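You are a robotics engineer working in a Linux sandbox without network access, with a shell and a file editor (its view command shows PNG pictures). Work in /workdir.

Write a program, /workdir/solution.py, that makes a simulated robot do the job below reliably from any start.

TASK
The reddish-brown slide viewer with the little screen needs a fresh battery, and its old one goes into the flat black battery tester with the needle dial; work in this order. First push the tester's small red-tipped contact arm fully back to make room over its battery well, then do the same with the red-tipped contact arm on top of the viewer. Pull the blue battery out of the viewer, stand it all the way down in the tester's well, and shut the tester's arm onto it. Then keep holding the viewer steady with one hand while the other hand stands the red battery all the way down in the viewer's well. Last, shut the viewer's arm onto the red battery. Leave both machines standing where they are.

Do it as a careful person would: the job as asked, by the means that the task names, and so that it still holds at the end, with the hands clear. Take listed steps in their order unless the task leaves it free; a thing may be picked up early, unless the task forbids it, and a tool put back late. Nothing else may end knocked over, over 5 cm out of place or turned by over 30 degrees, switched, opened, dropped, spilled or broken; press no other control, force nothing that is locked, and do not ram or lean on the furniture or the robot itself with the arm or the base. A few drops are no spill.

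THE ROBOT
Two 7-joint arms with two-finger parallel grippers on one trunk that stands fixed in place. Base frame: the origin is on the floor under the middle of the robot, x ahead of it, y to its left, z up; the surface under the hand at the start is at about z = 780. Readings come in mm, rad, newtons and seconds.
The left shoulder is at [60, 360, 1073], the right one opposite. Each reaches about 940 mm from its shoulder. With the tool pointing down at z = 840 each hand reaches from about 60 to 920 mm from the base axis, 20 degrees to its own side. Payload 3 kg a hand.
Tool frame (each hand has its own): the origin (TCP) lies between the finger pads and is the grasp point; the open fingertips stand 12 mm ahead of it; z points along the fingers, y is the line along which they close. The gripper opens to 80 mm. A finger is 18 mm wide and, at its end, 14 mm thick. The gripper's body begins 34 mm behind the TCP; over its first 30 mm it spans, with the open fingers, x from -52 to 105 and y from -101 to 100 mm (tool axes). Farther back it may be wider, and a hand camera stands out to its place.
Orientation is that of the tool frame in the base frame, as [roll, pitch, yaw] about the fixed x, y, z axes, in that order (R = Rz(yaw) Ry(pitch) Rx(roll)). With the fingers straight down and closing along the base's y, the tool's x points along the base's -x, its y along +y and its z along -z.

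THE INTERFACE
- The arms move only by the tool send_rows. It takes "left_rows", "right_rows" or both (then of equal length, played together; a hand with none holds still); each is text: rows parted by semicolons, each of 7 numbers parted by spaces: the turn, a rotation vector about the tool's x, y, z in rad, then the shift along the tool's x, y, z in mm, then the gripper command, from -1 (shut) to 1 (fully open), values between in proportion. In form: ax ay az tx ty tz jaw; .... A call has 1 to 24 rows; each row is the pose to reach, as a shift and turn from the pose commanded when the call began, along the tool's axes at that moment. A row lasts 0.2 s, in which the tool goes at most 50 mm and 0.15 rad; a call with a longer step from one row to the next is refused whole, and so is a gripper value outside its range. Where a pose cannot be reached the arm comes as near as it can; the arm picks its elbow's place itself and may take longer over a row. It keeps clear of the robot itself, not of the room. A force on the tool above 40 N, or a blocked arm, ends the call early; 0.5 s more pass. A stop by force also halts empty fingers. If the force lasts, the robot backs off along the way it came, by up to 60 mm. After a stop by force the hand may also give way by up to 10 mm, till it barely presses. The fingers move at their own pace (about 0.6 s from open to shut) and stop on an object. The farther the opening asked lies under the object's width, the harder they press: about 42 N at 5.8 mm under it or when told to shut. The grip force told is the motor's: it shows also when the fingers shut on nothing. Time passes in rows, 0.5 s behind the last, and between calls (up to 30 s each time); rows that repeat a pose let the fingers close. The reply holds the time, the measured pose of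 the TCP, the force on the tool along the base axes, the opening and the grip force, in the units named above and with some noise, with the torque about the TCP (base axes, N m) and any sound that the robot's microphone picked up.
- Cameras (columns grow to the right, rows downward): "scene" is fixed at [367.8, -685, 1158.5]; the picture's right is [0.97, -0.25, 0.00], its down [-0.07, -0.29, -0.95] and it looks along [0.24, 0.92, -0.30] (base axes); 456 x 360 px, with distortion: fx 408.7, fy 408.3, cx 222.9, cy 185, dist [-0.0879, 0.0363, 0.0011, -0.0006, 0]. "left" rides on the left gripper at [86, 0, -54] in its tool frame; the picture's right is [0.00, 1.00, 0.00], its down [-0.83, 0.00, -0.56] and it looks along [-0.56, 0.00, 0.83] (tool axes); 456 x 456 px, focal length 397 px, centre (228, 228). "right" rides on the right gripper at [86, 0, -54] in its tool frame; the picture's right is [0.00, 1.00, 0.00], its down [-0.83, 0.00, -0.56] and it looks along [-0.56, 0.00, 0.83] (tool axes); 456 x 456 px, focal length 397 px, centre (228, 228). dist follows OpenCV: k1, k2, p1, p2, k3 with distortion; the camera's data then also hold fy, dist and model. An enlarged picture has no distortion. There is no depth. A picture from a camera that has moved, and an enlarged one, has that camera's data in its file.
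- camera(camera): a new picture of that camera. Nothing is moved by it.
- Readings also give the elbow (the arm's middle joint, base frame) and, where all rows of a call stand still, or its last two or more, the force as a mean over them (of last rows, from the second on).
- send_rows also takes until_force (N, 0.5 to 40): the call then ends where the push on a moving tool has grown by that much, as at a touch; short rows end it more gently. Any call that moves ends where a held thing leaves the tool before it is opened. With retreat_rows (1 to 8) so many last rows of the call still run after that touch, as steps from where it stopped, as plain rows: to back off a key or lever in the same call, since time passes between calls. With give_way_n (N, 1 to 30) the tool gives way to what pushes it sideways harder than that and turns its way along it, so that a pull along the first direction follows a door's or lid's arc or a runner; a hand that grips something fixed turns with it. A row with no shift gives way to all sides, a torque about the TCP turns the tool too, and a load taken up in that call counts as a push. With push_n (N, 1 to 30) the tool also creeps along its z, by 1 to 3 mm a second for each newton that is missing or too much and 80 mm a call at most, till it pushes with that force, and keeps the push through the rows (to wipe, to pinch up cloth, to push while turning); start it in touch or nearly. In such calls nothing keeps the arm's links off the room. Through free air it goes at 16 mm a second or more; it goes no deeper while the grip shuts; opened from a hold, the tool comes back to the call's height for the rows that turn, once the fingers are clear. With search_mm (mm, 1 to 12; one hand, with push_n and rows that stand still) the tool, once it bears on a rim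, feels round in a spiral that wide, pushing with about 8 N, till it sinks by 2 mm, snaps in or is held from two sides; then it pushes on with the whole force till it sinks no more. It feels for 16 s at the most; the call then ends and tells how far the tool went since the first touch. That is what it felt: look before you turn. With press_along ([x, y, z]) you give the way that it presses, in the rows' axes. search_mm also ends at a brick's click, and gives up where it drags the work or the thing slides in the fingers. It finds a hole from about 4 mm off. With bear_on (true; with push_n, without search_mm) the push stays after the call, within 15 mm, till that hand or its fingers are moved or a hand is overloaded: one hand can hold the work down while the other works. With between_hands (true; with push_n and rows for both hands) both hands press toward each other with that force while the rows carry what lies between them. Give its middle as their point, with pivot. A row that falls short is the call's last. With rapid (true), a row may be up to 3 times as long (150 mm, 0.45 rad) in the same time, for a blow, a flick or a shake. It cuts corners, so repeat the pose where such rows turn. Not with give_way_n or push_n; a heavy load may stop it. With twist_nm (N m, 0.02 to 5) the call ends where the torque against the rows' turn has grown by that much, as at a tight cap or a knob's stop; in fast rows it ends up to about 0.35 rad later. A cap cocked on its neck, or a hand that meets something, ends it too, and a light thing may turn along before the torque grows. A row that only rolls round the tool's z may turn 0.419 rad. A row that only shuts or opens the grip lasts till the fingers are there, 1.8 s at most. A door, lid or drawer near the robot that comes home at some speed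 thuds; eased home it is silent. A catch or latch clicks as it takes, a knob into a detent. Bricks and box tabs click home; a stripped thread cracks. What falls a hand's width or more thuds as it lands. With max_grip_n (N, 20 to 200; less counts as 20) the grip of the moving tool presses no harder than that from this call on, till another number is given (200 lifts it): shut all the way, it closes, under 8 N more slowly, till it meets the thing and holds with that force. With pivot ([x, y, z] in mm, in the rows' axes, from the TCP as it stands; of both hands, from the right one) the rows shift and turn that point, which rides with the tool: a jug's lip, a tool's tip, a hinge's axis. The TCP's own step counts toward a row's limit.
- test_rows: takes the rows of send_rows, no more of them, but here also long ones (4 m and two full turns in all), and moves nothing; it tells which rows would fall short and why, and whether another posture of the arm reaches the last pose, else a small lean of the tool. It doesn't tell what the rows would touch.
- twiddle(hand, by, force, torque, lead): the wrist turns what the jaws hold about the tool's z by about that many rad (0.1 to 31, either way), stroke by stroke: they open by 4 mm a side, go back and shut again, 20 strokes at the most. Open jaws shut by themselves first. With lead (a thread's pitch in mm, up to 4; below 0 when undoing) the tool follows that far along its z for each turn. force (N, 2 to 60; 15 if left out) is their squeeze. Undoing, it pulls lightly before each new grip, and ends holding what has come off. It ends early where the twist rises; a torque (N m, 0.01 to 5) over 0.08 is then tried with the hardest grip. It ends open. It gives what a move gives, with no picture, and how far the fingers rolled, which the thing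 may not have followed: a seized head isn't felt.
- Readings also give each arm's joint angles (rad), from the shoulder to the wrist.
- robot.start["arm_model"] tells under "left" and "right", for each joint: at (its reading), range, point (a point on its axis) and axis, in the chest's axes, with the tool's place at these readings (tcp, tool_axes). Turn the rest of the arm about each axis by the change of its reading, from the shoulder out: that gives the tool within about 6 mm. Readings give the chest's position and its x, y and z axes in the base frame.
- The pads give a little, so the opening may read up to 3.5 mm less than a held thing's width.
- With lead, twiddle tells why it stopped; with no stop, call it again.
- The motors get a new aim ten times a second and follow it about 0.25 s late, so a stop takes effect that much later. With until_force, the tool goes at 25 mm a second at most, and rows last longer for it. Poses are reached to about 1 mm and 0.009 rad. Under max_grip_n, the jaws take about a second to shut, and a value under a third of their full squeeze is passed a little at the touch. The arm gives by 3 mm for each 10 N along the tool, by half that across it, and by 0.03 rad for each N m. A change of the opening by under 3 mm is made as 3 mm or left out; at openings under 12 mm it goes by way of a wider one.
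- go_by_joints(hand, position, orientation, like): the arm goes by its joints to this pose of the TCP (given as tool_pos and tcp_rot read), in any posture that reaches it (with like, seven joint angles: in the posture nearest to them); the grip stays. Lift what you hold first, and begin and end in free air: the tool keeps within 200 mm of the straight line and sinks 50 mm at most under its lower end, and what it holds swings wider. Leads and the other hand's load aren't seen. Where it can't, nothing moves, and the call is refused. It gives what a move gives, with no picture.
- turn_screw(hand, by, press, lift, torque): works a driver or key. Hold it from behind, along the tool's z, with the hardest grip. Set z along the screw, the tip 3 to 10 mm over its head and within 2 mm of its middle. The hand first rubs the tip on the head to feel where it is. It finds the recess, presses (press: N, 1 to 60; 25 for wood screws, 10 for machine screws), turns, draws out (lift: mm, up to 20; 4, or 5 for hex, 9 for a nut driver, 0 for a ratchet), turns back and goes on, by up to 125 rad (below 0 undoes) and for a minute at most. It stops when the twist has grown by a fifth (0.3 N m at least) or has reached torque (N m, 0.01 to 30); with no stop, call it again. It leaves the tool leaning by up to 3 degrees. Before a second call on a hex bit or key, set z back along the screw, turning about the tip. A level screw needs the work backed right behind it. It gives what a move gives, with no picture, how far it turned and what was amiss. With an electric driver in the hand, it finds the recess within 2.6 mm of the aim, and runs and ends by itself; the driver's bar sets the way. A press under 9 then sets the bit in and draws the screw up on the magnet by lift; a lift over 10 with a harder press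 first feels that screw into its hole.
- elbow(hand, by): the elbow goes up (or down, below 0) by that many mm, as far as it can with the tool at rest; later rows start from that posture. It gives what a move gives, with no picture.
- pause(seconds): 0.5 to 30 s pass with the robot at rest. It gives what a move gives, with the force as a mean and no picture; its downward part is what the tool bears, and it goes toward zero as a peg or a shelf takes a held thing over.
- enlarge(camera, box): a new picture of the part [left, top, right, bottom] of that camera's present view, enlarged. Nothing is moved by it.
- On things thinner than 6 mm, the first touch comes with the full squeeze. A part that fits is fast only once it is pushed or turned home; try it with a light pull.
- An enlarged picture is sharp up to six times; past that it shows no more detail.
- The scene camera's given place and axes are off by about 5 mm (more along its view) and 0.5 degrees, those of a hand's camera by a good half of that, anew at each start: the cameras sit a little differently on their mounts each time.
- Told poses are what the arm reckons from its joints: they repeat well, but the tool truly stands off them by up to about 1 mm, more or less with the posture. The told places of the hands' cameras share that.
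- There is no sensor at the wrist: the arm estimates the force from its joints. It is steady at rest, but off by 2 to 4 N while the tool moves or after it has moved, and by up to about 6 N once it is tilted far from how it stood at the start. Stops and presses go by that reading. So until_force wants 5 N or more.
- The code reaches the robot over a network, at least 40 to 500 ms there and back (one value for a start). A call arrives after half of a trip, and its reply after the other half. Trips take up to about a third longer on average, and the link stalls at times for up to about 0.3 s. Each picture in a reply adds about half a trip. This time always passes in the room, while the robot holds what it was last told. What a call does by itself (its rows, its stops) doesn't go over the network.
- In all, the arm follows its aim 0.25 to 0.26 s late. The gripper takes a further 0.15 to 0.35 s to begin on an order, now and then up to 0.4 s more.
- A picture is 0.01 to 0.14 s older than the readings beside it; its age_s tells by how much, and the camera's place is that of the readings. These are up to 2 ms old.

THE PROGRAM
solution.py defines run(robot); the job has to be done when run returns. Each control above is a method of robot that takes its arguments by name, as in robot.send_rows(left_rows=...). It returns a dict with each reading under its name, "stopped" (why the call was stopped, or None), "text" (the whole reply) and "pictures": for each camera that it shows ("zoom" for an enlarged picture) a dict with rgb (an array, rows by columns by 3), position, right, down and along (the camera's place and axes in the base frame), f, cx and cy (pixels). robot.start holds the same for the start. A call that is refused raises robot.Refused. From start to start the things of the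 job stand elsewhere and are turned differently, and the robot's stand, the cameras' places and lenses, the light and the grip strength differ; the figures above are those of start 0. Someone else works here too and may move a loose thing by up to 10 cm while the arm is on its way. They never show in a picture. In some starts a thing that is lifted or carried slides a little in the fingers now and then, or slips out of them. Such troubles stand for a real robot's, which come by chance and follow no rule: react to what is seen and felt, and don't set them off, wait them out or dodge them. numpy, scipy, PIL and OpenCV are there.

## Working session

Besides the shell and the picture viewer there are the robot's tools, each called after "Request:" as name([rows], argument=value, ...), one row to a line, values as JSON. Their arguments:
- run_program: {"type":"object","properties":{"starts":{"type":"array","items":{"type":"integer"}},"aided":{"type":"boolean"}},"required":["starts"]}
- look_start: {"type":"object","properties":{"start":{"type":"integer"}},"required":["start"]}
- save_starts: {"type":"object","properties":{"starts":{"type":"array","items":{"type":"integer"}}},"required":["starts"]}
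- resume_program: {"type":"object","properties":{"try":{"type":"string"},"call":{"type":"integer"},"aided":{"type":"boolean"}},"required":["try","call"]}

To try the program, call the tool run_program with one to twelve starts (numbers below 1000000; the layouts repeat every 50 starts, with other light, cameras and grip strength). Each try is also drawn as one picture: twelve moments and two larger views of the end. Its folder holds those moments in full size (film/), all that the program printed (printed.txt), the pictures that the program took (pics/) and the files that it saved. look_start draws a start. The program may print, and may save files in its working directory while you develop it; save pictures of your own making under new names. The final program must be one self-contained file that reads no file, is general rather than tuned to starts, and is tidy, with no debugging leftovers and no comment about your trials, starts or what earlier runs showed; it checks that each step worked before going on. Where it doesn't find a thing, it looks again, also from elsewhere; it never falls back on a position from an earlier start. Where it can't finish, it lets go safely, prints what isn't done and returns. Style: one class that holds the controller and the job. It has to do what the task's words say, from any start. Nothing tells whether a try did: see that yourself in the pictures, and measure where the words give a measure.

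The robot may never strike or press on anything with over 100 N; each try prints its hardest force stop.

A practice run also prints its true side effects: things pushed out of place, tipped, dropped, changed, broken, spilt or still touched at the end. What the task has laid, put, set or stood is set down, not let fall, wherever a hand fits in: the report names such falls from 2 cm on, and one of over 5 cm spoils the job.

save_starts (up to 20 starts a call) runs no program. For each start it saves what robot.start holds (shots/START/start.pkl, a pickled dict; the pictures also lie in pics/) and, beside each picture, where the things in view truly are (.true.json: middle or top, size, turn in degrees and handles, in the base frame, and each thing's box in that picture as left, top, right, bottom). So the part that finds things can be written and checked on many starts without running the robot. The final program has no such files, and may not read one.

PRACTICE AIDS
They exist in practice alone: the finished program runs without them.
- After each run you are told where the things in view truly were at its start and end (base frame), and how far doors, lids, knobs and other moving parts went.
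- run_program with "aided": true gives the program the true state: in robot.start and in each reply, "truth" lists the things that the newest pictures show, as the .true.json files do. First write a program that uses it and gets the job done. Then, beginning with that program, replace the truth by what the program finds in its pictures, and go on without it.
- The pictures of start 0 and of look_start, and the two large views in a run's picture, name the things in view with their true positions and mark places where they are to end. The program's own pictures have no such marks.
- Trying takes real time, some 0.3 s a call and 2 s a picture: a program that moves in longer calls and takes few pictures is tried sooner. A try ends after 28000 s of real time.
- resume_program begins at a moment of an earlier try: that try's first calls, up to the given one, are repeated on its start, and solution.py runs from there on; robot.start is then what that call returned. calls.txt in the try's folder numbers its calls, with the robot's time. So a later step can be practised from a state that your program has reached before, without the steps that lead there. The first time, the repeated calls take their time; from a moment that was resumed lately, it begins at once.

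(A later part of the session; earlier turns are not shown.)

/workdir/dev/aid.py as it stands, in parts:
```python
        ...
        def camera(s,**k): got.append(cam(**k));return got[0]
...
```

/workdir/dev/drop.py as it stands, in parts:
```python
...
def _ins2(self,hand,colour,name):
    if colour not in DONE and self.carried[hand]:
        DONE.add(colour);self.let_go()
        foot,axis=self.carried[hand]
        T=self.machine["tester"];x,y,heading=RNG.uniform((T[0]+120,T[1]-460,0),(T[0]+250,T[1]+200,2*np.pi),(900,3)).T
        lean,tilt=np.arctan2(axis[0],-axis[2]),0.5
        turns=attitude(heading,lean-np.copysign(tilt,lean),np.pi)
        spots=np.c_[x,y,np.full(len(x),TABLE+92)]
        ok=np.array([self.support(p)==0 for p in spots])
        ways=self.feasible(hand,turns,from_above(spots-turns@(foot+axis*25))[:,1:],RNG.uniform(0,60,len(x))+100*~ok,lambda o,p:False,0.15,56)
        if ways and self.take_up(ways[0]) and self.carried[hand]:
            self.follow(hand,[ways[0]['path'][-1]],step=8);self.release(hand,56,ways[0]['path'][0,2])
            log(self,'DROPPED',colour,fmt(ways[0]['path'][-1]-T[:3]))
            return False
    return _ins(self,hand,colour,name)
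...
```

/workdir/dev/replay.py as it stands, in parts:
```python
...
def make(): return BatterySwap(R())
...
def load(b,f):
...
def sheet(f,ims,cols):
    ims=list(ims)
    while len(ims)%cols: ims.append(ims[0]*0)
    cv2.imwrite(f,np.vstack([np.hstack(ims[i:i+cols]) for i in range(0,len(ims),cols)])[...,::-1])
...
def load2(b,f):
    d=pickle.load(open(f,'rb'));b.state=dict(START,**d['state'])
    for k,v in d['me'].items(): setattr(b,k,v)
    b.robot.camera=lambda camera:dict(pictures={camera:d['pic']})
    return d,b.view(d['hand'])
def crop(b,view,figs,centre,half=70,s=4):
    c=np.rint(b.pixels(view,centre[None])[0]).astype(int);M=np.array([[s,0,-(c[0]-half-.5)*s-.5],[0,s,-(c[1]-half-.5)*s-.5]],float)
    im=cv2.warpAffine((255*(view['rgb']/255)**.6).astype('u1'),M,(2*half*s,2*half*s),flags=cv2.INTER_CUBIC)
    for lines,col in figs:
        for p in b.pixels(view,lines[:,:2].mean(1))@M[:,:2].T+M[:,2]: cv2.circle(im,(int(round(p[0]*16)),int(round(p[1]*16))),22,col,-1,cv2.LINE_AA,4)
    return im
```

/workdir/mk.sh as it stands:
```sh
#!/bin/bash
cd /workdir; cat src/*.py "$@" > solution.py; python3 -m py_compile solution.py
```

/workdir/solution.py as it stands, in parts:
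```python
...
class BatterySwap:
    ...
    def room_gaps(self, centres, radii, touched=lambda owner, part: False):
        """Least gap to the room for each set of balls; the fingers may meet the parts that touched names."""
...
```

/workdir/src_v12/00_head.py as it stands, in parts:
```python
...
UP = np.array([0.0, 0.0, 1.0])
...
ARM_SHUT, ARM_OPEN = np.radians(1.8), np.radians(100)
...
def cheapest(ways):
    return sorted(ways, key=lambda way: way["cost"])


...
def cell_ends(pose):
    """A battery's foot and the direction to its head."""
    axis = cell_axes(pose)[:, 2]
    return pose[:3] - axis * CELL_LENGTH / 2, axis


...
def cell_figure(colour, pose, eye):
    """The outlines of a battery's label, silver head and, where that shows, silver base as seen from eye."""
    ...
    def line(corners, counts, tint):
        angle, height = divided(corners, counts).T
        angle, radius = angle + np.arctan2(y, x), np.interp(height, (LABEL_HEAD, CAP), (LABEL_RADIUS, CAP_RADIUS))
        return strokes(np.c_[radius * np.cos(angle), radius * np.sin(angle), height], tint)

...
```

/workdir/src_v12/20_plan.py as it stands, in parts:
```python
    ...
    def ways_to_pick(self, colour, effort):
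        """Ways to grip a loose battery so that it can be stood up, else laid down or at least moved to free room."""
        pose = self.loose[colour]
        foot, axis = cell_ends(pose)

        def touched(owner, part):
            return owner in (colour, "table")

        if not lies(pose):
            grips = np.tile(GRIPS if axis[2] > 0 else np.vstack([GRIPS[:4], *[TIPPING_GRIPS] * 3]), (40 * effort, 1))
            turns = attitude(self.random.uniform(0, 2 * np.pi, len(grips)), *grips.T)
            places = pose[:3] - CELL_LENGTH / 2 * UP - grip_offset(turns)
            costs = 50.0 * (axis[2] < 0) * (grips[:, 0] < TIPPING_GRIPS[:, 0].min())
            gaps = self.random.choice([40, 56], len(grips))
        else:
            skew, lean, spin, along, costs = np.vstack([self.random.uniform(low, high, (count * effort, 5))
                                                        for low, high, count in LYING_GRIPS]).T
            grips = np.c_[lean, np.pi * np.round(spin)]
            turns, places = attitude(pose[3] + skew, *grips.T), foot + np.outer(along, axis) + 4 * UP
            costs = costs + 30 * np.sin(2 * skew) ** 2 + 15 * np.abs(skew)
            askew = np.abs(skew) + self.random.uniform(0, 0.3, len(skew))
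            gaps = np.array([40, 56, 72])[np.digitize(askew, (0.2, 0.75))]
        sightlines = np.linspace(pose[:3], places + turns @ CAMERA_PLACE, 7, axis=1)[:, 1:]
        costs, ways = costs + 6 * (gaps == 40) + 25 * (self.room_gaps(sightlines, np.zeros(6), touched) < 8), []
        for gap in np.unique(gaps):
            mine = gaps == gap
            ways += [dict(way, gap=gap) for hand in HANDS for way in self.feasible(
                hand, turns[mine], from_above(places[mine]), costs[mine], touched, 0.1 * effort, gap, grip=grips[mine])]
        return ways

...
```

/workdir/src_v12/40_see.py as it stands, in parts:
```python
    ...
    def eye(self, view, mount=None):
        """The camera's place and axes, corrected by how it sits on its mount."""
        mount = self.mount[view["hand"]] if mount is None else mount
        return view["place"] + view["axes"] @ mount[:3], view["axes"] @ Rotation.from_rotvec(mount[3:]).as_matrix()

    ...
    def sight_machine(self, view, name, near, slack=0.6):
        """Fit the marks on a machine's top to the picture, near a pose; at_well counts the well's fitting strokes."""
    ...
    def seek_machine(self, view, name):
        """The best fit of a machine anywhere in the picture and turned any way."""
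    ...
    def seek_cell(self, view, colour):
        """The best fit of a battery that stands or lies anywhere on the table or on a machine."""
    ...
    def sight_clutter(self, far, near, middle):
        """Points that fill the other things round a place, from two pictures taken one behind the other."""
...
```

View /tmp/a.png

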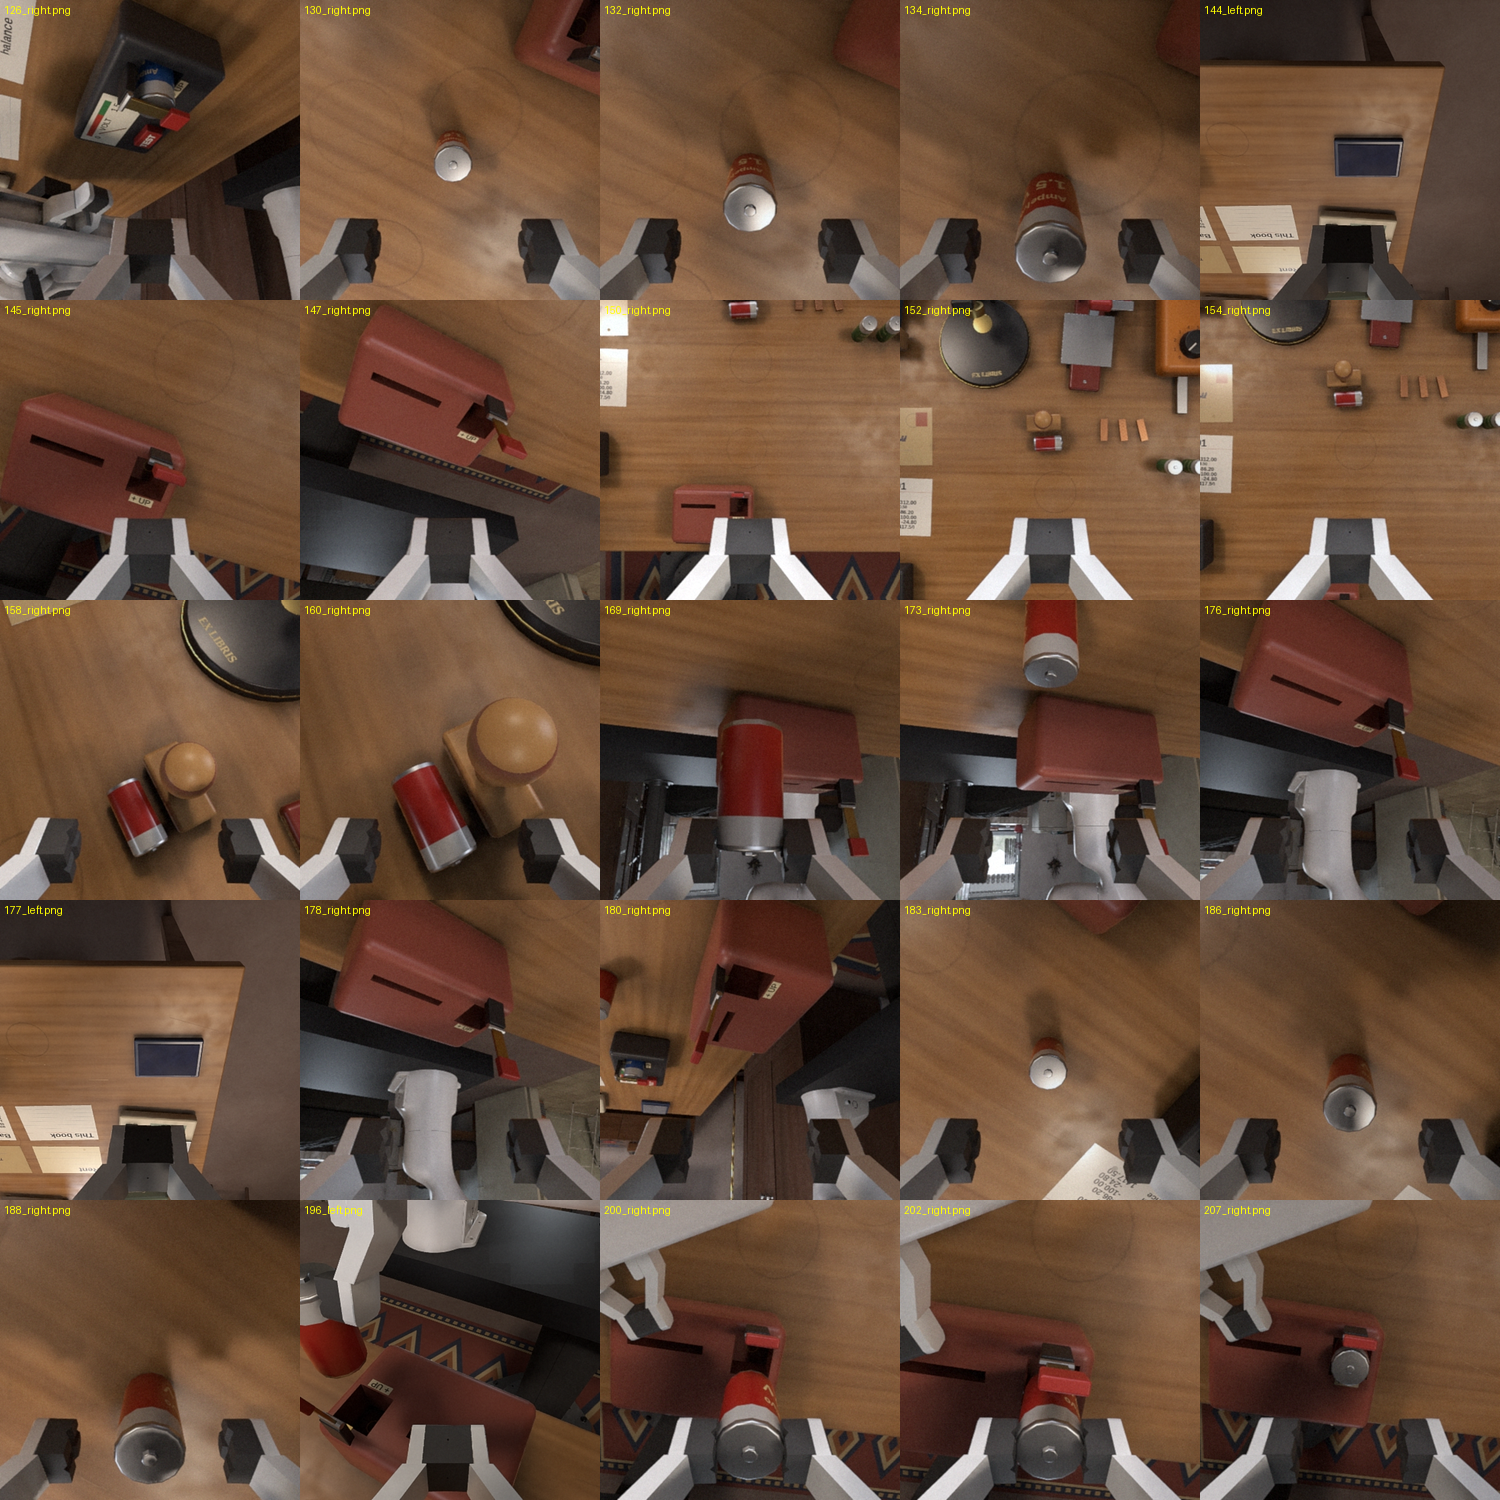

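```bash
cd /workdir/dev; export OMP_NUM_THREADS=1; cat ../runs/048_start744/pics/160_right.json | cut -c1-600; cat mkresume.py; cat > t_744.py <<'E'
from replay import *
import json
from PIL import Image
np.set_printoptions(suppress=True,linewidth=200,precision=2)
D='../runs/048_start744/pics/'
def view(b,n):
    f=glob.glob(D+'%03d_*.png'%n)[0];J=json.load(open(f[:-3]+'json'));hand=f.split('_')[-1][:-4]
    pic=dict(J,rgb=np.array(Image.open(f).convert('RGB')))
    b.robot.camera=lambda camera:dict(pictures={camera:pic});v=b.view(hand);v['radii']=v['radii']*0;v['boxes']=[];return v
if __name__=='__main__':
    b=make();b.machine=dict(viewer=np.array([514,-168,780,np.radians(-81)]),tester=np.array([585,90,780,-np.pi/2]))
    for n in (32,61,68,73,77,87,130,145,147,150,196,200,207):
        v=view(b,n);fit=b.sight_machine(v,'viewer',b.machine['viewer'],4)
        if fit['share']<.7: fit=b.seek_machine(v,'viewer')
        print(n,round(fit['shown']),round(fit['share'],2),fit.get('pose',np.zeros(4))*[1,1,1,57.3])
E
python3 t_744.py
```

```text
{"position": [845.4, -186.2, 930.7], "right": [0.9147, -0.4041, -0.0043], "down": [-0.387, -0.8727, -0.2979], "along": [0.1167, 0.2741, -0.9546], "f": 396.9, "cx": 228.0, "cy": 228.0, "age_s": 0.04}
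# usage: mkresume.py view.pkl 'python code using b' > overlay
import sys,pickle,base64
d=pickle.load(open(sys.argv[1],'rb'));S=pickle.load(open('/workdir/shots/0/start.pkl','rb'))
me={k:v for k,v in d['me'].items()}
blob=base64.b64encode(pickle.dumps(dict(arm_model=S['arm_model'],me=me))).decode()
print(open('/workdir/dev/aid.py').read())
print(f'''
import base64
def run(robot):
    D=pickle.loads(base64.b64decode("{blob}"))
    class W:
        start=dict(robot.start,arm_model=D['arm_model'])
        def __getattr__(s,k): return getattr(robot,k)
    b=BatterySwap(W())
    for k,v in D['me'].items(): setattr(b,k,v)
    for h in HANDS: b.jaw[h]=-1 if b.carried[h] else b.state[h+'_gripper_width']/40-1
'''+''.join('    '+l+'\n' for l in sys.argv[2].split('\n')))
32 74 0.16 [544.59 130.1  779.26  95.57]
61 0 0.0 [0. 0. 0. 0.]
68 0 0.0 [0. 0. 0. 0.]
73 71 0.21 [ 536.79 -154.17  778.9   -72.11]
77 70 0.87 [ 511.6  -168.43  778.64  -81.31]
87 59 0.93 [ 514.96 -167.71  777.54  -81.51]
130 9 1.0 [ 512.38 -168.99  780.2   -81.56]
145 58 0.93 [ 500.11 -172.79  777.31  -91.4 ]
147 58 0.86 [ 502.7  -171.57  783.26  -91.42]
150 62 0.91 [ 501.46 -171.94  780.09  -91.12]
196 68 0.37 [ 470.63 -213.2   780.06   46.22]
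200 59 0.8 [ 501.5  -173.35  780.11  -91.39]
207 83 0.38 [ 380.54 -169.42  777.88   93.65]
```

```bash
cd /workdir; cat > dev/probe.py <<'E'
import numpy as np
def run(robot):
    S=robot.start
    print({k:v for k,v in S.items() if k not in('pictures','truth','arm_model')})
    for c in('scene','right'):
        r=robot.camera(camera=c);T=r.get('truth') or []
        print(c,[(t['name'],t.get('centre') or t.get('top'),t.get('yaw'),t.get('tilt')) for t in T if 'battery' in t['name'] or 'viewer' in t['name'] or 'stamp' in t['name']])
E
cp dev/probe.py solution.py
```

```text
(no output)
```

Request:
resume_program(try="runs/048_start744", call=111, aided=true)

```text
start 744: the program ran to its end; ended at 208 s after 2 calls; force stops 0; side effects: battery red is still touched; picture: runs/049_start744/film.png
truly, at the start (base frame, mm): tester contact arm middle [577.0, 90.0, 846.0], turned to -0.0 degrees (shut 0.0, open 100.0); viewer contact arm middle [506.0, -169.0, 877.0], turned to 1.8 degrees (shut 0.0, open 100.0); battery middle [514.0, -168.0, 850.0], turned 99.0 degrees; tester well top [585.0, 90.0, 795.0], turned -90.0 degrees; slide viewer middle [490.0, -130.0, 827.0], turned -81.0 degrees; battery middle [622.0, -189.0, 805.0], turned -36.0 degrees; viewer battery well top [514.0, -168.0, 825.0], turned -81.0 degrees; test key middle [560.0, 152.0, 824.0], slid to -0.0 (shut 0.0, open 4.0); battery tester middle [580.0, 130.0, 812.0], turned -90.0 degrees; viewer switch middle [445.0, -177.0, 816.0], turned to 0.0 degrees (shut 0.0, open 60.0); book plate middle [722.0, 285.0, 780.0], turned -88.0 degrees; old statement middle [722.0, 110.0, 780.0], turned -92.0 degrees; rechargeable battery middle [800.0, -390.0, 805.0],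 turned -71.0 degrees; tare key middle [702.0, 436.0, 805.0], slid to -0.0 (shut 0.0, open 4.0); rechargeable battery middle [800.0, -435.0, 805.0], turned -180.0 degrees; battery middle [800.0, -480.0, 805.0], turned -157.0 degrees
truly, at the end (base frame, mm): tester contact arm middle [578.0, 91.0, 847.0], turned to 1.6 degrees (shut 0.0, open 100.0); viewer contact arm middle [540.0, -164.0, 903.0], turned to 100.0 degrees (shut 0.0, open 100.0); battery middle [585.0, 91.0, 820.0], turned 73.0 degrees; tester well top [585.0, 91.0, 795.0], turned -90.0 degrees; slide viewer middle [490.0, -130.0, 827.0], turned -81.0 degrees; battery middle [622.0, -189.0, 890.0], turned -36.0 degrees; viewer battery well top [514.0, -168.0, 825.0], turned -81.0 degrees; test key middle [560.0, 153.0, 824.0], slid to -0.0 (shut 0.0, open 4.0); battery tester middle [580.0, 131.0, 812.0], turned -90.0 degrees; old statement middle [722.0, 110.0, 780.0], turned -92.0 degrees; book plate middle [722.0, 285.0, 780.0], turned -88.0 degrees; viewer switch middle [446.0, -177.0, 816.0], turned to 0.0 degrees (shut 0.0, open 60.0); rubber stamp middle [875.0, -170.0, 819.0], turned -90.0 degrees; tare key middle [702.0, 436.0, 805.0], slid to -0.0 (shut 0.0, open 4.0); seed envelope middle [850.0, 110.0, 780.0], turned -89.0 degrees; record card middle [850.0, 285.0, 780.0], turned -90.0 degrees
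truly, parts that move: tester contact arm turns from 0 (shut) to 100 (open) degrees: -0 at the start, -0 to 100 on the way, 1.6 at the end; viewer contact arm turns from 0 (shut) to 100 (open) degrees: 1.8 at the start, 1.8 to 100 on the way, 100 at the end; test key slides from 0 (shut) to 4 (open) mm: -0 at the start, -0 to -0 on the way, -0 at the end; viewer switch turns from 0 (shut) to 60 (open) degrees: 0 at the start, 0 to 0 on the way, 0 at the end; tare key slides from 0 (shut) to 4 (open) mm: -0 at the start, -0 to -0 on the way, -0 at the end
\nleft_tool_pos: [595.0, 192.5, 875.7]\nleft_tcp_rot: [-3.133, -1.229, -2.004]\nleft_wrist_force: [1.2, -1.8, 0.6]\nleft_torque: [0.16, 0.25, -0.29]\nleft_gripper_width: 0.0\nleft_finger_force: 29.4\nleft_joint angles: [-0.192, 0.682, 0.204, 1.824, 0.927, 1.47, 0.627]\nleft_elbow: [319.9, 392.9, 1266.9]\nright_tool_pos: [623.6, -188.4, 910.9]\nright_tcp_rot: [-3.139, -0.3, -2.622]\nright_wrist_force: [2.1, -1.8, -0.8]\nright_torque: [0.22, 0.39, -0.06]\nright_gripper_width: 24.5\nright_finger_force: 39.2\nright_joint angles: [0.391, 0.473, -0.087, 1.796, -0.028, 1.169, -0.199]\nright_elbow: [263.0, -284.0, 1317.1]\nright joints allow a turn about the tool's z of: [2.793, -3.665]\nchest position: [0.0, -0.1, 1073.1]\nchest axes: [[1.0, 0.0, 0.0], [0.0, 1.0, 0.0], [0.0, 0.0, 1.0]]", 'time_s': 207.7, 'left_tool_pos': [595.0, 192.5, 875.7], 'left_tcp_rot': [-3.133, -1.229, -2.004], 'left_wrist_force': [1.2, -1.8, 0.6], 'left_torque': [0.16, 0.25, -0.29], 'left_gripper_width': 0.0, 'left_finger_force': 29.4, 'left_joint angles': [-0.192, 0.682, 0.204, 1.824, 0.927, 1.47, 0.627], 'left_elbow': [319.9, 392.9, 1266.9], 'right_tool_pos': [623.6, -188.4, 910.9], 'right_tcp_rot': [-3.139, -0.3, -2.622], 'right_wrist_force': [2.1,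 -1.8, -0.8], 'right_torque': [0.22, 0.39, -0.06], 'right_gripper_width': 24.5, 'right_finger_force': 39.2, 'right_joint angles': [0.391, 0.473, -0.087, 1.796, -0.028, 1.169, -0.199], 'right_elbow': [263.0, -284.0, 1317.1], "right joints allow a turn about the tool's z of": [2.793, -3.665], 'chest position': [0.0, -0.1, 1073.1], 'chest axes': [[1.0, 0.0, 0.0], [0.0, 1.0, 0.0], [0.0, 0.0, 1.0]]}
scene [('viewer contact arm', [540.0, -164.0, 903.0], None, None), ('battery', [585.0, 91.0, 820.0], 73.0, 0), ('slide viewer', [490.0, -130.0, 827.0], -81.0, 0), ('battery', [622.0, -189.0, 890.0], -36.0, 0), ('viewer battery well', [514.0, -168.0, 825.0], -81.0, None), ('battery tester', [580.0, 131.0, 812.0], -90.0, 0), ('viewer switch', [446.0, -177.0, 816.0], None, None), ('rubber stamp', [875.0, -170.0, 819.0], -90.0, 0)]
right [('viewer contact arm', [540.0, -164.0, 903.0], None, None), ('battery', [585.0, 91.0, 820.0], 73.0, 0), ('slide viewer', [490.0, -130.0, 827.0], -81.0, 0), ('battery', [622.0, -189.0, 890.0], -36.0, 0), ('viewer battery well', [514.0, -168.0, 825.0], -81.0, None), ('battery tester', [580.0, 131.0, 812.0], -90.0, 0), ('viewer switch', [446.0, -177.0, 816.0], None, None), ('rubber stamp', [875.0, -170.0, 819.0], -90.0, 0)]
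```

Request:
resume_program(try="runs/048_start744", call=112, aided=true)

```text
start 744: the program ran to its end; ended at 210 s after 2 calls; force stops 0; side effects: battery red is still touched; picture: runs/050_start744/film.png
truly, at the start (base frame, mm): tester contact arm middle [577.0, 90.0, 846.0], turned to -0.0 degrees (shut 0.0, open 100.0); viewer contact arm middle [506.0, -169.0, 877.0], turned to 1.8 degrees (shut 0.0, open 100.0); battery middle [514.0, -168.0, 850.0], turned 99.0 degrees; tester well top [585.0, 90.0, 795.0], turned -90.0 degrees; slide viewer middle [490.0, -130.0, 827.0], turned -81.0 degrees; battery middle [622.0, -189.0, 805.0], turned -36.0 degrees; viewer battery well top [514.0, -168.0, 825.0], turned -81.0 degrees; test key middle [560.0, 152.0, 824.0], slid to -0.0 (shut 0.0, open 4.0); battery tester middle [580.0, 130.0, 812.0], turned -90.0 degrees; viewer switch middle [445.0, -177.0, 816.0], turned to 0.0 degrees (shut 0.0, open 60.0); book plate middle [722.0, 285.0, 780.0], turned -88.0 degrees; old statement middle [722.0, 110.0, 780.0], turned -92.0 degrees; rechargeable battery middle [800.0, -390.0, 805.0], turned -71.0 degrees; tare key middle [702.0, 436.0, 805.0], slid to -0.0 (shut 0.0, open 4.0); rechargeable battery middle [800.0, -435.0, 805.0], turned -180.0 degrees; battery middle [800.0, -480.0, 805.0], turned -157.0 degrees
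truly, at the end (base frame, mm): tester contact arm middle [578.0, 91.0, 847.0], turned to 1.6 degrees (shut 0.0, open 100.0); viewer contact arm middle [540.0, -164.0, 903.0], turned to 100.0 degrees (shut 0.0, open 100.0); battery middle [585.0, 91.0, 820.0], turned 73.0 degrees; tester well top [585.0, 91.0, 795.0], turned -90.0 degrees; slide viewer middle [490.0, -130.0, 827.0], turned -81.0 degrees; battery middle [621.0, -189.0, 970.0], turned -36.0 degrees; viewer battery well top [514.0, -168.0, 825.0], turned -81.0 degrees; test key middle [560.0, 153.0, 824.0], slid to -0.0 (shut 0.0, open 4.0); battery tester middle [580.0, 131.0, 812.0], turned -90.0 degrees; old statement middle [722.0, 110.0, 780.0], turned -92.0 degrees; book plate middle [722.0, 285.0, 780.0], turned -88.0 degrees; viewer switch middle [446.0, -177.0, 816.0], turned to 0.0 degrees (shut 0.0, open 60.0); seed envelope middle [850.0, 110.0, 780.0], turned -89.0 degrees; record card middle [850.0, 285.0, 780.0], turned -90.0 degrees; rubber stamp middle [875.0, -170.0, 819.0], turned -90.0 degrees; stamp pad middle [550.0, 500.0, 787.0], turned 90.0 degrees
truly, parts that move: tester contact arm turns from 0 (shut) to 100 (open) degrees: -0 at the start, -0 to 1.6 on the way, 1.6 at the end; viewer contact arm turns from 0 (shut) to 100 (open) degrees: 1.8 at the start, 1.8 to 100 on the way, 100 at the end; test key slides from 0 (shut) to 4 (open) mm: -0 at the start, -0 to -0 on the way, -0 at the end; viewer switch turns from 0 (shut) to 60 (open) degrees: 0 at the start, 0 to 0 on the way, 0 at the end; tare key slides from 0 (shut) to 4 (open) mm: -0 at the start, -0 to -0 on the way, -0 at the end
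ped': None, 'text': 'time_s: 209.0\nleft_tool_pos: [594.9, 192.5, 875.8]\nleft_tcp_rot: [-3.133, -1.229, -2.004]\nleft_wrist_force: [1.1, -1.5, -0.1]\nleft_torque: [0.11, 0.27, -0.23]\nleft_gripper_width: 0.0\nleft_finger_force: 29.4\nleft_joint angles: [-0.192, 0.682, 0.204, 1.824, 0.927, 1.47, 0.627]\nleft_elbow: [319.9, 392.9, 1266.9]\nright_tool_pos: [623.1, -188.6, 990.4]\nright_tcp_rot: [-3.139, -0.302, -2.622]\nright_wrist_force: [1.6, -0.9, -1.0]\nright_torque: [0.13, 0.32, -0.13]\nright_gripper_width: 24.5\nright_finger_force: 39.2\nright_joint angles: [0.389, 0.374, -0.086, 1.731, -0.035, 1.332, -0.201]\nright_elbow: [240.0, -294.0, 1337.1]\nchest position: [0.0, -0.1, 1073.1]\nchest axes: [[1.0, 0.0, 0.0], [0.0, 1.0, 0.0], [0.0, 0.0, 1.0]]', 'time_s': 209.0, 'left_tool_pos': [594.9, 192.5, 875.8], 'left_tcp_rot': [-3.133, -1.229, -2.004], 'left_wrist_force': [1.1, -1.5, -0.1], 'left_torque': [0.11, 0.27, -0.23], 'left_gripper_width': 0.0, 'left_finger_force': 29.4, 'left_joint angles': [-0.192, 0.682, 0.204, 1.824, 0.927, 1.47, 0.627], 'left_elbow': [319.9, 392.9, 1266.9], 'right_tool_pos': [623.1, -188.6, 990.4], 'right_tcp_rot': [-3.139, -0.302, -2.622], 'right_wrist_force': [1.6, -0.9, -1.0], 'right_torque': [0.13, 0.32, -0.13], 'right_gripper_width': 24.5, 'right_finger_force': 39.2, 'right_joint angles': [0.389, 0.374, -0.086, 1.731, -0.035, 1.332, -0.201], 'right_elbow': [240.0, -294.0, 1337.1], 'chest position': [0.0, -0.1, 1073.1], 'chest axes': [[1.0, 0.0, 0.0], [0.0, 1.0, 0.0], [0.0, 0.0, 1.0]]}
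scene [('viewer contact arm', [540.0, -164.0, 903.0], None, None), ('battery', [585.0, 91.0, 820.0], 73.0, 0), ('slide viewer', [490.0, -130.0, 827.0], -81.0, 0), ('battery', [621.0, -190.0, 970.0], -36.0, 0), ('viewer battery well', [514.0, -168.0, 825.0], -81.0, None), ('battery tester', [580.0, 131.0, 812.0], -90.0, 0), ('viewer switch', [446.0, -177.0, 816.0], None, None), ('rubber stamp', [875.0, -170.0, 819.0], -90.0, 0), ('stamp pad', [550.0, 500.0, 787.0], 90.0, 0)]
right [('viewer contact arm', [540.0, -164.0, 903.0], None, None), ('battery', [585.0, 91.0, 820.0], 73.0, 0), ('slide viewer', [490.0, -130.0, 827.0], -81.0, 0), ('battery', [621.0, -189.0, 970.0], -36.0, 0), ('viewer battery well', [514.0, -168.0, 825.0], -81.0, None), ('battery tester', [580.0, 131.0, 812.0], -90.0, 0), ('viewer switch', [446.0, -177.0, 816.0], None, None), ('rubber stamp', [875.0, -170.0, 819.0], -90.0, 0), ('stamp pad', [550.0, 500.0, 787.0], 90.0, 0)]
```

Request:
resume_program(try="runs/048_start744", call=113, aided=true)

```text
start 744: the program ran to its end; ended at 214 s after 2 calls; force stops 0; side effects: none; picture: runs/051_start744/film.png
truly, at the start (base frame, mm): tester contact arm middle [577.0, 90.0, 846.0], turned to -0.0 degrees (shut 0.0, open 100.0); viewer contact arm middle [506.0, -169.0, 877.0], turned to 1.8 degrees (shut 0.0, open 100.0); battery middle [514.0, -168.0, 850.0], turned 99.0 degrees; tester well top [585.0, 90.0, 795.0], turned -90.0 degrees; slide viewer middle [490.0, -130.0, 827.0], turned -81.0 degrees; battery middle [622.0, -189.0, 805.0], turned -36.0 degrees; viewer battery well top [514.0, -168.0, 825.0], turned -81.0 degrees; test key middle [560.0, 152.0, 824.0], slid to -0.0 (shut 0.0, open 4.0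); battery tester middle [580.0, 130.0, 812.0], turned -90.0 degrees; viewer switch middle [445.0, -177.0, 816.0], turned to 0.0 degrees (shut 0.0, open 60.0); book plate middle [722.0, 285.0, 780.0], turned -88.0 degrees; old statement middle [722.0, 110.0, 780.0], turned -92.0 degrees; rechargeable battery middle [800.0, -390.0, 805.0], turned -71.0 degrees; tare key middle [702.0, 436.0, 805.0], slid to -0.0 (shut 0.0, open 4.0); rechargeable battery middle [800.0, -435.0, 805.0], turned -180.0 degrees; battery middle [800.0, -480.0, 805.0], turned -157.0 degrees
truly, at the end (base frame, mm): tester contact arm middle [578.0, 91.0, 847.0], turned to 1.6 degrees (shut 0.0, open 100.0); viewer contact arm middle [540.0, -164.0, 903.0], turned to 100.0 degrees (shut 0.0, open 100.0); battery middle [585.0, 91.0, 820.0], turned 73.0 degrees; tester well top [585.0, 91.0, 795.0], turned -90.0 degrees; slide viewer middle [490.0, -130.0, 827.0], turned -81.0 degrees; battery middle [627.0, -150.0, 793.0], turned -8.0 degrees; viewer battery well top [514.0, -168.0, 825.0], turned -81.0 degrees; test key middle [560.0, 153.0, 824.0], slid to -0.0 (shut 0.0, open 4.0); battery tester middle [580.0, 131.0, 812.0], turned -90.0 degrees; old statement middle [722.0, 110.0, 780.0], turned -92.0 degrees; book plate middle [722.0, 285.0, 780.0], turned -88.0 degrees; viewer switch middle [446.0, -177.0, 816.0], turned to 0.0 degrees (shut 0.0, open 60.0); seed envelope middle [850.0, 110.0, 780.0], turned -89.0 degrees; record card middle [850.0, 285.0, 780.0], turned -90.0 degrees; stamp pad middle [550.0, 500.0, 787.0], turned 90.0 degrees; letter scale middle [770.0, 480.0, 794.0], turned -95.0 degrees
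truly, parts that move: tester contact arm turns from 0 (shut) to 100 (open) degrees: -0 at the start, -0 to 1.6 on the way, 1.6 at the end; viewer contact arm turns from 0 (shut) to 100 (open) degrees: 1.8 at the start, 1.8 to 100 on the way, 100 at the end; test key slides from 0 (shut) to 4 (open) mm: -0 at the start, -0 to -0 on the way, -0 at the end; viewer switch turns from 0 (shut) to 60 (open) degrees: 0 at the start, 0 to 0 on the way, 0 at the end; tare key slides from 0 (shut) to 4 (open) mm: -0 at the start, -0 to -0 on the way, -0 at the end
{'stopped': None, 'text': 'time_s: 213.4\nleft_tool_pos: [594.9, 192.5, 875.8]\nleft_tcp_rot: [-3.133, -1.229, -2.004]\nleft_wrist_force: [1.2, -0.8, 0.6]\nleft_torque: [0.14, 0.2, -0.24]\nleft_gripper_width: 0.0\nleft_finger_force: 29.4\nleft_joint angles: [-0.192, 0.682, 0.204, 1.824, 0.927, 1.47, 0.627]\nleft_elbow: [319.9, 392.9, 1266.9]\nright_tool_pos: [511.5, -169.1, 1034.8]\nright_tcp_rot: [-3.141, -0.3, 0.338]\nright_wrist_force: [2.3, 0.5, -0.7]\nright_torque: [0.0, 0.43, -0.04]\nright_gripper_width: 0.0\nright_finger_force: 30.5\nright_joint angles: [0.44, -0.246, -0.038, 2.541, -0.052, 0.548, -3.039]\nright_elbow: [64.0, -362.0, 1400.1]\nchest position: [0.0, -0.1, 1073.1]\nchest axes: [[1.0, 0.0, 0.0], [0.0, 1.0, 0.0], [0.0, 0.0, 1.0]]', 'time_s': 213.4, 'left_tool_pos': [594.9, 192.5, 875.8], 'left_tcp_rot': [-3.133, -1.229, -2.004], 'left_wrist_force': [1.2, -0.8, 0.6], 'left_torque': [0.14, 0.2, -0.24], 'left_gripper_width': 0.0, 'left_finger_force': 29.4, 'left_joint angles': [-0.192, 0.682, 0.204, 1.824, 0.927, 1.47, 0.627], 'left_elbow': [319.9, 392.9, 1266.9], 'right_tool_pos': [511.5, -169.1, 1034.8], 'right_tcp_rot': [-3.141, -0.3, 0.338], 'right_wrist_force': [2.3, 0.5, -0.7], 'right_torque': [0.0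, 0.43, -0.04], 'right_gripper_width': 0.0, 'right_finger_force': 30.5, 'right_joint angles': [0.44, -0.246, -0.038, 2.541, -0.052, 0.548, -3.039], 'right_elbow': [64.0, -362.0, 1400.1], 'chest position': [0.0, -0.1, 1073.1], 'chest axes': [[1.0, 0.0, 0.0], [0.0, 1.0, 0.0], [0.0, 0.0, 1.0]]}
scene [('viewer contact arm', [540.0, -164.0, 903.0], None, None), ('battery', [585.0, 91.0, 820.0], 73.0, 0), ('slide viewer', [490.0, -130.0, 827.0], -81.0, 0), ('battery', [627.0, -150.0, 793.0], -8.0, 90), ('viewer battery well', [514.0, -168.0, 825.0], -81.0, None), ('battery tester', [580.0, 131.0, 812.0], -90.0, 0), ('viewer switch', [446.0, -177.0, 816.0], None, None), ('stamp pad', [550.0, 500.0, 787.0], 90.0, 0)]
right [('viewer contact arm', [540.0, -164.0, 903.0], None, None), ('battery', [585.0, 91.0, 820.0], 73.0, 0), ('slide viewer', [490.0, -130.0, 827.0], -81.0, 0), ('battery', [627.0, -150.0, 793.0], -8.0, 90), ('viewer battery well', [514.0, -168.0, 825.0], -81.0, None), ('battery tester', [580.0, 131.0, 812.0], -90.0, 0), ('viewer switch', [446.0, -177.0, 816.0], None, None), ('stamp pad', [550.0, 500.0, 787.0], 90.0, 0)]
```

```bash
cd /workdir; ./mk.sh; cd dev; export OMP_NUM_THREADS=1; cat > t_744b.py <<'E'
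from t_744 import *
b=make();b.machine=dict(viewer=np.array([499,-174,780,np.radians(-91)]),tester=np.array([585,90,780,-np.pi/2]));b.back=770
b.angle=dict(viewer=ARM_OPEN,tester=ARM_SHUT);b.loaded=dict(viewer=None,tester='blue')
v1,v2=view(b,152),view(b,154);fit=b.seek_cell(v1,'red');p=b.loose['red']=fit['pose'];print(p,fit['share'])
P=b.sight_clutter(v1,v2,p[:2]);b.clutter=dict(middle=p[:2],points=cKDTree(P))
near=P[np.linalg.norm(P[:,:2]-p[:2],axis=1)<120]
im=np.full((720,720,3),255,'u1')
def px(q): return (int(360-(q[1]-p[1])*3),int(360-(q[0]-p[0])*3))
for q in near[np.argsort(near[:,2])]:
    h=q[2]-780;cv2.circle(im,px(q),3,(int(min(255,h*4)),0,int(max(0,255-h*4))),-1)
foot,axis=cell_ends(p);s=np.cross(axis,UP)*13
cv2.polylines(im,[np.array([px(foot+s),px(foot-s),px(foot-s+50*axis),px(foot+s+50*axis)])],True,(0,160,0))
W=cheapest(b.ways_to_pick('red',4));print(len(W))
for i,w in enumerate(W[:6]):
    y=w['turn'][:,1];print(w['hand'],round(w['cost']),w['gap'],w['grip'],'skew',np.arcsin(abs(y@axis)).round(2),w['path'][-1])
    cv2.line(im,px(w['path'][-1]-y*(w['gap']/2+7)),px(w['path'][-1]+y*(w['gap']/2+7)),(0,0,0),3 if i==0 else 1)
sheet('/tmp/a.png',[im,crop(b,v1,[(cell_figure('red',p,b.eye(v1)[0]),(0,255,0))],p[:3],half=90,s=4)],2)
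E
python3 t_744b.py
```

```text
[ 841.14 -178.79  792.92    4.77    1.57] 0.9492956622355745
103
right 76 72 [0.73 3.14] skew 1.49 [ 841.14 -178.79  796.92]
right 76 72 [0.8  3.14] skew 1.43 [ 841.14 -178.79  796.92]
right 76 72 [0.84 3.14] skew 1.45 [ 841.14 -178.79  796.92]
right 77 72 [0.78 3.14] skew 1.47 [ 841.14 -178.79  796.92]
right 77 72 [0.79 3.14] skew 1.48 [ 841.14 -178.79  796.92]
right 77 72 [0.44 0.  ] skew 1.53 [ 841.14 -178.79  796.92]
```

View /tmp/a.png

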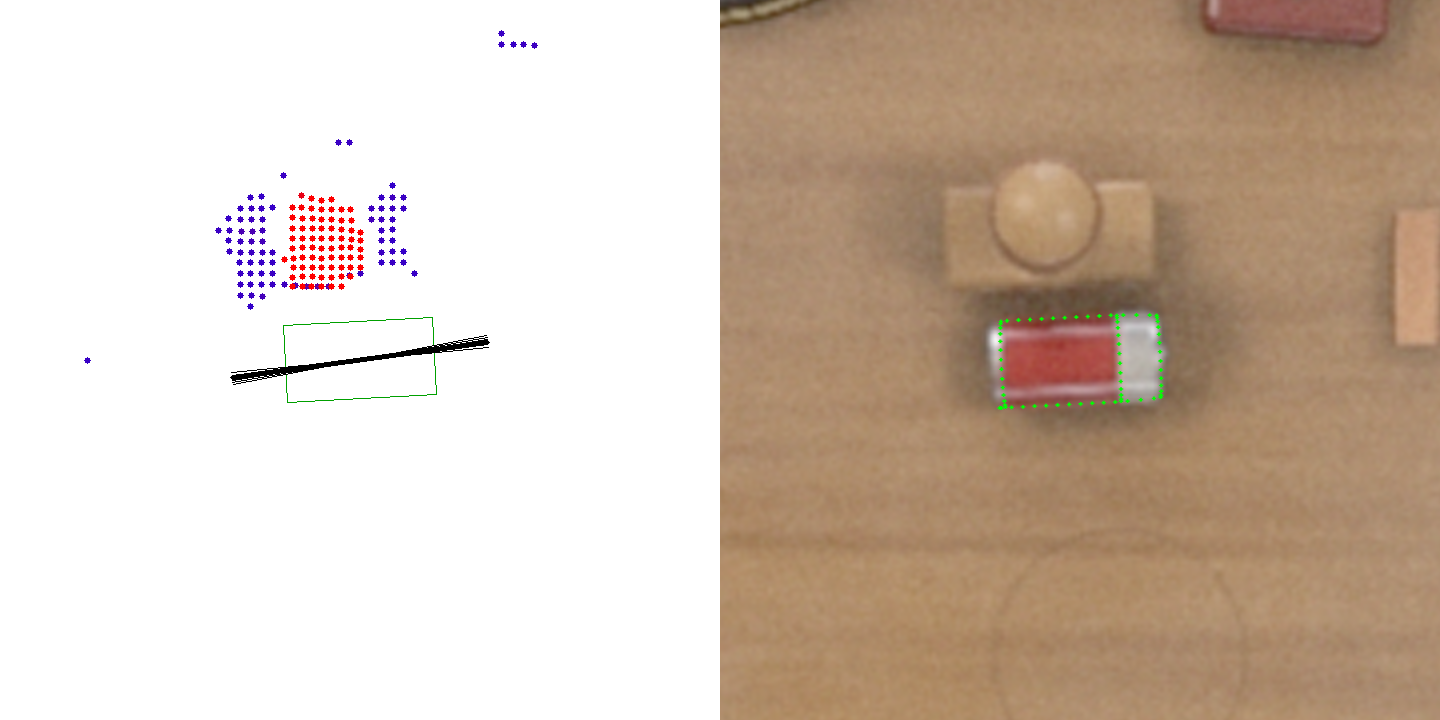

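```bash
cd /workdir; python3 - <<'E'
def sub(f,a,b):
    s=open(f).read();assert s.count(a)==1,(f,a,s.count(a));open(f,'w').write(s.replace(a,b))
sub('src/20_plan.py','''costs + 30 * np.sin(2 * skew) ** 2 + 15 * np.abs(skew)''','''costs + (100 if self.clutter else 30) * np.sin(2 * skew) ** 2 + 15 * np.abs(skew)''')
sub('src/20_plan.py','''        costs, ways = costs + 6 * (gaps == 40) + 25 * (self.room_gaps(sightlines, np.zeros(6), touched) < 8), []
''','''        swept = places[:, None] + np.outer(gaps / 2 + 7, np.linspace(-1, 1, 8))[..., None] * turns[:, None, :, 1]
        costs = costs + 30 * np.maximum(-self.room_gaps(swept, np.full(8, 12), touched), 0)
        costs, ways = costs + 6 * (gaps == 40) + 25 * (self.room_gaps(sightlines, np.zeros(6), touched) < 8), []
''')
E
./mk.sh; awk 'length>120' solution.py; cd dev; export OMP_NUM_THREADS=1; cat > t_744c.py <<'E'
from t_744 import *
import solution_048 as O
for cls in (O.BatterySwap,BatterySwap):
  for dx in (0,-2,-4):
    b=cls(R());b.machine=dict(viewer=np.array([499,-174,780,np.radians(-91)]),tester=np.array([585,90,780,-np.pi/2]));b.back=770
    b.angle=dict(viewer=ARM_OPEN,tester=ARM_SHUT);b.loaded=dict(viewer=None,tester='blue')
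    v1,v2=view(b,152),view(b,154);p=b.loose['red']=np.array([841.14+dx,-178.79+dx,792.92,4.77,np.pi/2])
    b.clutter=dict(middle=p[:2],points=cKDTree(b.sight_clutter(v1,v2,p[:2])));axis=cell_ends(p)[1];out=[]
    for k in range(6):
        w=cheapest(b.ways_to_pick('red',4))[0];out.append('c%.0f g%d skew%.2f'%(w['cost'],w['gap'],np.arcsin(abs(w['turn'][:,1]@axis))))
    print(cls.__module__,dx,out)
# the case beside the spare batteries
b=make();d,v1=load2(b,glob.glob('../runs/046_start624/50_*pkl')[0]);d,v2=load2(b,glob.glob('../runs/046_start624/51_*pkl')[0]);p=b.loose['blue'];axis=cell_ends(p)[1]
b.clutter=dict(middle=p[:2],points=cKDTree(b.sight_clutter(v1,v2,p[:2])))
for k in range(4):
    W=cheapest(b.ways_to_pick('blue',4));print(len(W),['c%.0f g%d skew%.2f'%(w['cost'],w['gap'],np.arcsin(abs(w['turn'][:,1]@axis))) for w in W[:2]])
E
python3 t_744c.py
```

```text
solution_048 0 ['c76 g72 skew1.49', 'c33 g72 skew0.49', 'c75 g72 skew1.45', 'c77 g72 skew1.52', 'c32 g72 skew0.47', 'c76 g72 skew1.50']
solution_048 -2 ['c74 g72 skew1.41', 'c33 g72 skew0.49', 'c74 g72 skew1.48', 'c73 g72 skew1.48', 'c32 g72 skew0.47', 'c74 g72 skew1.50']
solution_048 -4 ['c34 g56 skew0.49', 'c33 g72 skew0.49', 'c34 g56 skew0.49', 'c36 g56 skew0.49', 'c31 g72 skew0.47', 'c42 g72 skew0.46']
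solution 0 ['c77 g72 skew1.49', 'c77 g72 skew1.56', 'c77 g72 skew1.56', 'c77 g72 skew1.55', 'c76 g72 skew1.51', 'c77 g72 skew1.50']
solution -2 ['c75 g72 skew1.56', 'c75 g72 skew1.55', 'c76 g72 skew1.48', 'c75 g72 skew1.48', 'c75 g72 skew1.51', 'c75 g72 skew1.50']
solution -4 ['c76 g72 skew1.53', 'c76 g72 skew1.55', 'c77 g72 skew1.56', 'c76 g72 skew1.53', 'c76 g72 skew1.51', 'c77 g72 skew1.53']
65 ['c101 g72 skew1.57', 'c102 g72 skew1.56']
68 ['c101 g72 skew1.54', 'c101 g72 skew1.53']
63 ['c101 g72 skew1.56', 'c102 g72 skew1.54']
69 ['c101 g72 skew1.53', 'c102 g72 skew1.52']
```

```bash
cd /workdir; sed -e 's/RNG.uniform((T\[0\]+120,T\[1\]-460,0),(T\[0\]+250,T\[1\]+200,2\*np.pi),(900,3)).T/(RNG.uniform((T[0]+240,T[1]-280,0),(T[0]+256,T[1]-240,2*np.pi),(900,3)) if colour=="red" else RNG.uniform((T[0]+160,T[1]-540,0),(T[0]+180,T[1]-460,2*np.pi),(900,3))).T/' -e 's/TABLE+92/TABLE+(104 if colour=="red" else 60)/' dev/drop.py > dev/drop2.py; cat dev/drop2.py | head -12; ./mk.sh dev/aid.py dev/drop2.py
```

```text
_ins=B_.insert;DONE=set();RNG=np.random.default_rng()
def _ins2(self,hand,colour,name):
    if colour not in DONE and self.carried[hand]:
        DONE.add(colour);self.let_go()
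        foot,axis=self.carried[hand]
        T=self.machine["tester"];x,y,heading=(RNG.uniform((T[0]+240,T[1]-280,0),(T[0]+256,T[1]-240,2*np.pi),(900,3)) if colour=="red" else RNG.uniform((T[0]+160,T[1]-540,0),(T[0]+180,T[1]-460,2*np.pi),(900,3))).T
        lean,tilt=np.arctan2(axis[0],-axis[2]),0.5
        turns=attitude(heading,lean-np.copysign(tilt,lean),np.pi)
        spots=np.c_[x,y,np.full(len(x),TABLE+(104 if colour=="red" else 60))]
        ok=np.array([self.support(p)==0 for p in spots])
        ways=self.feasible(hand,turns,from_above(spots-turns@(foot+axis*25))[:,1:],RNG.uniform(0,60,len(x))+100*~ok,lambda o,p:False,0.15,56)
```

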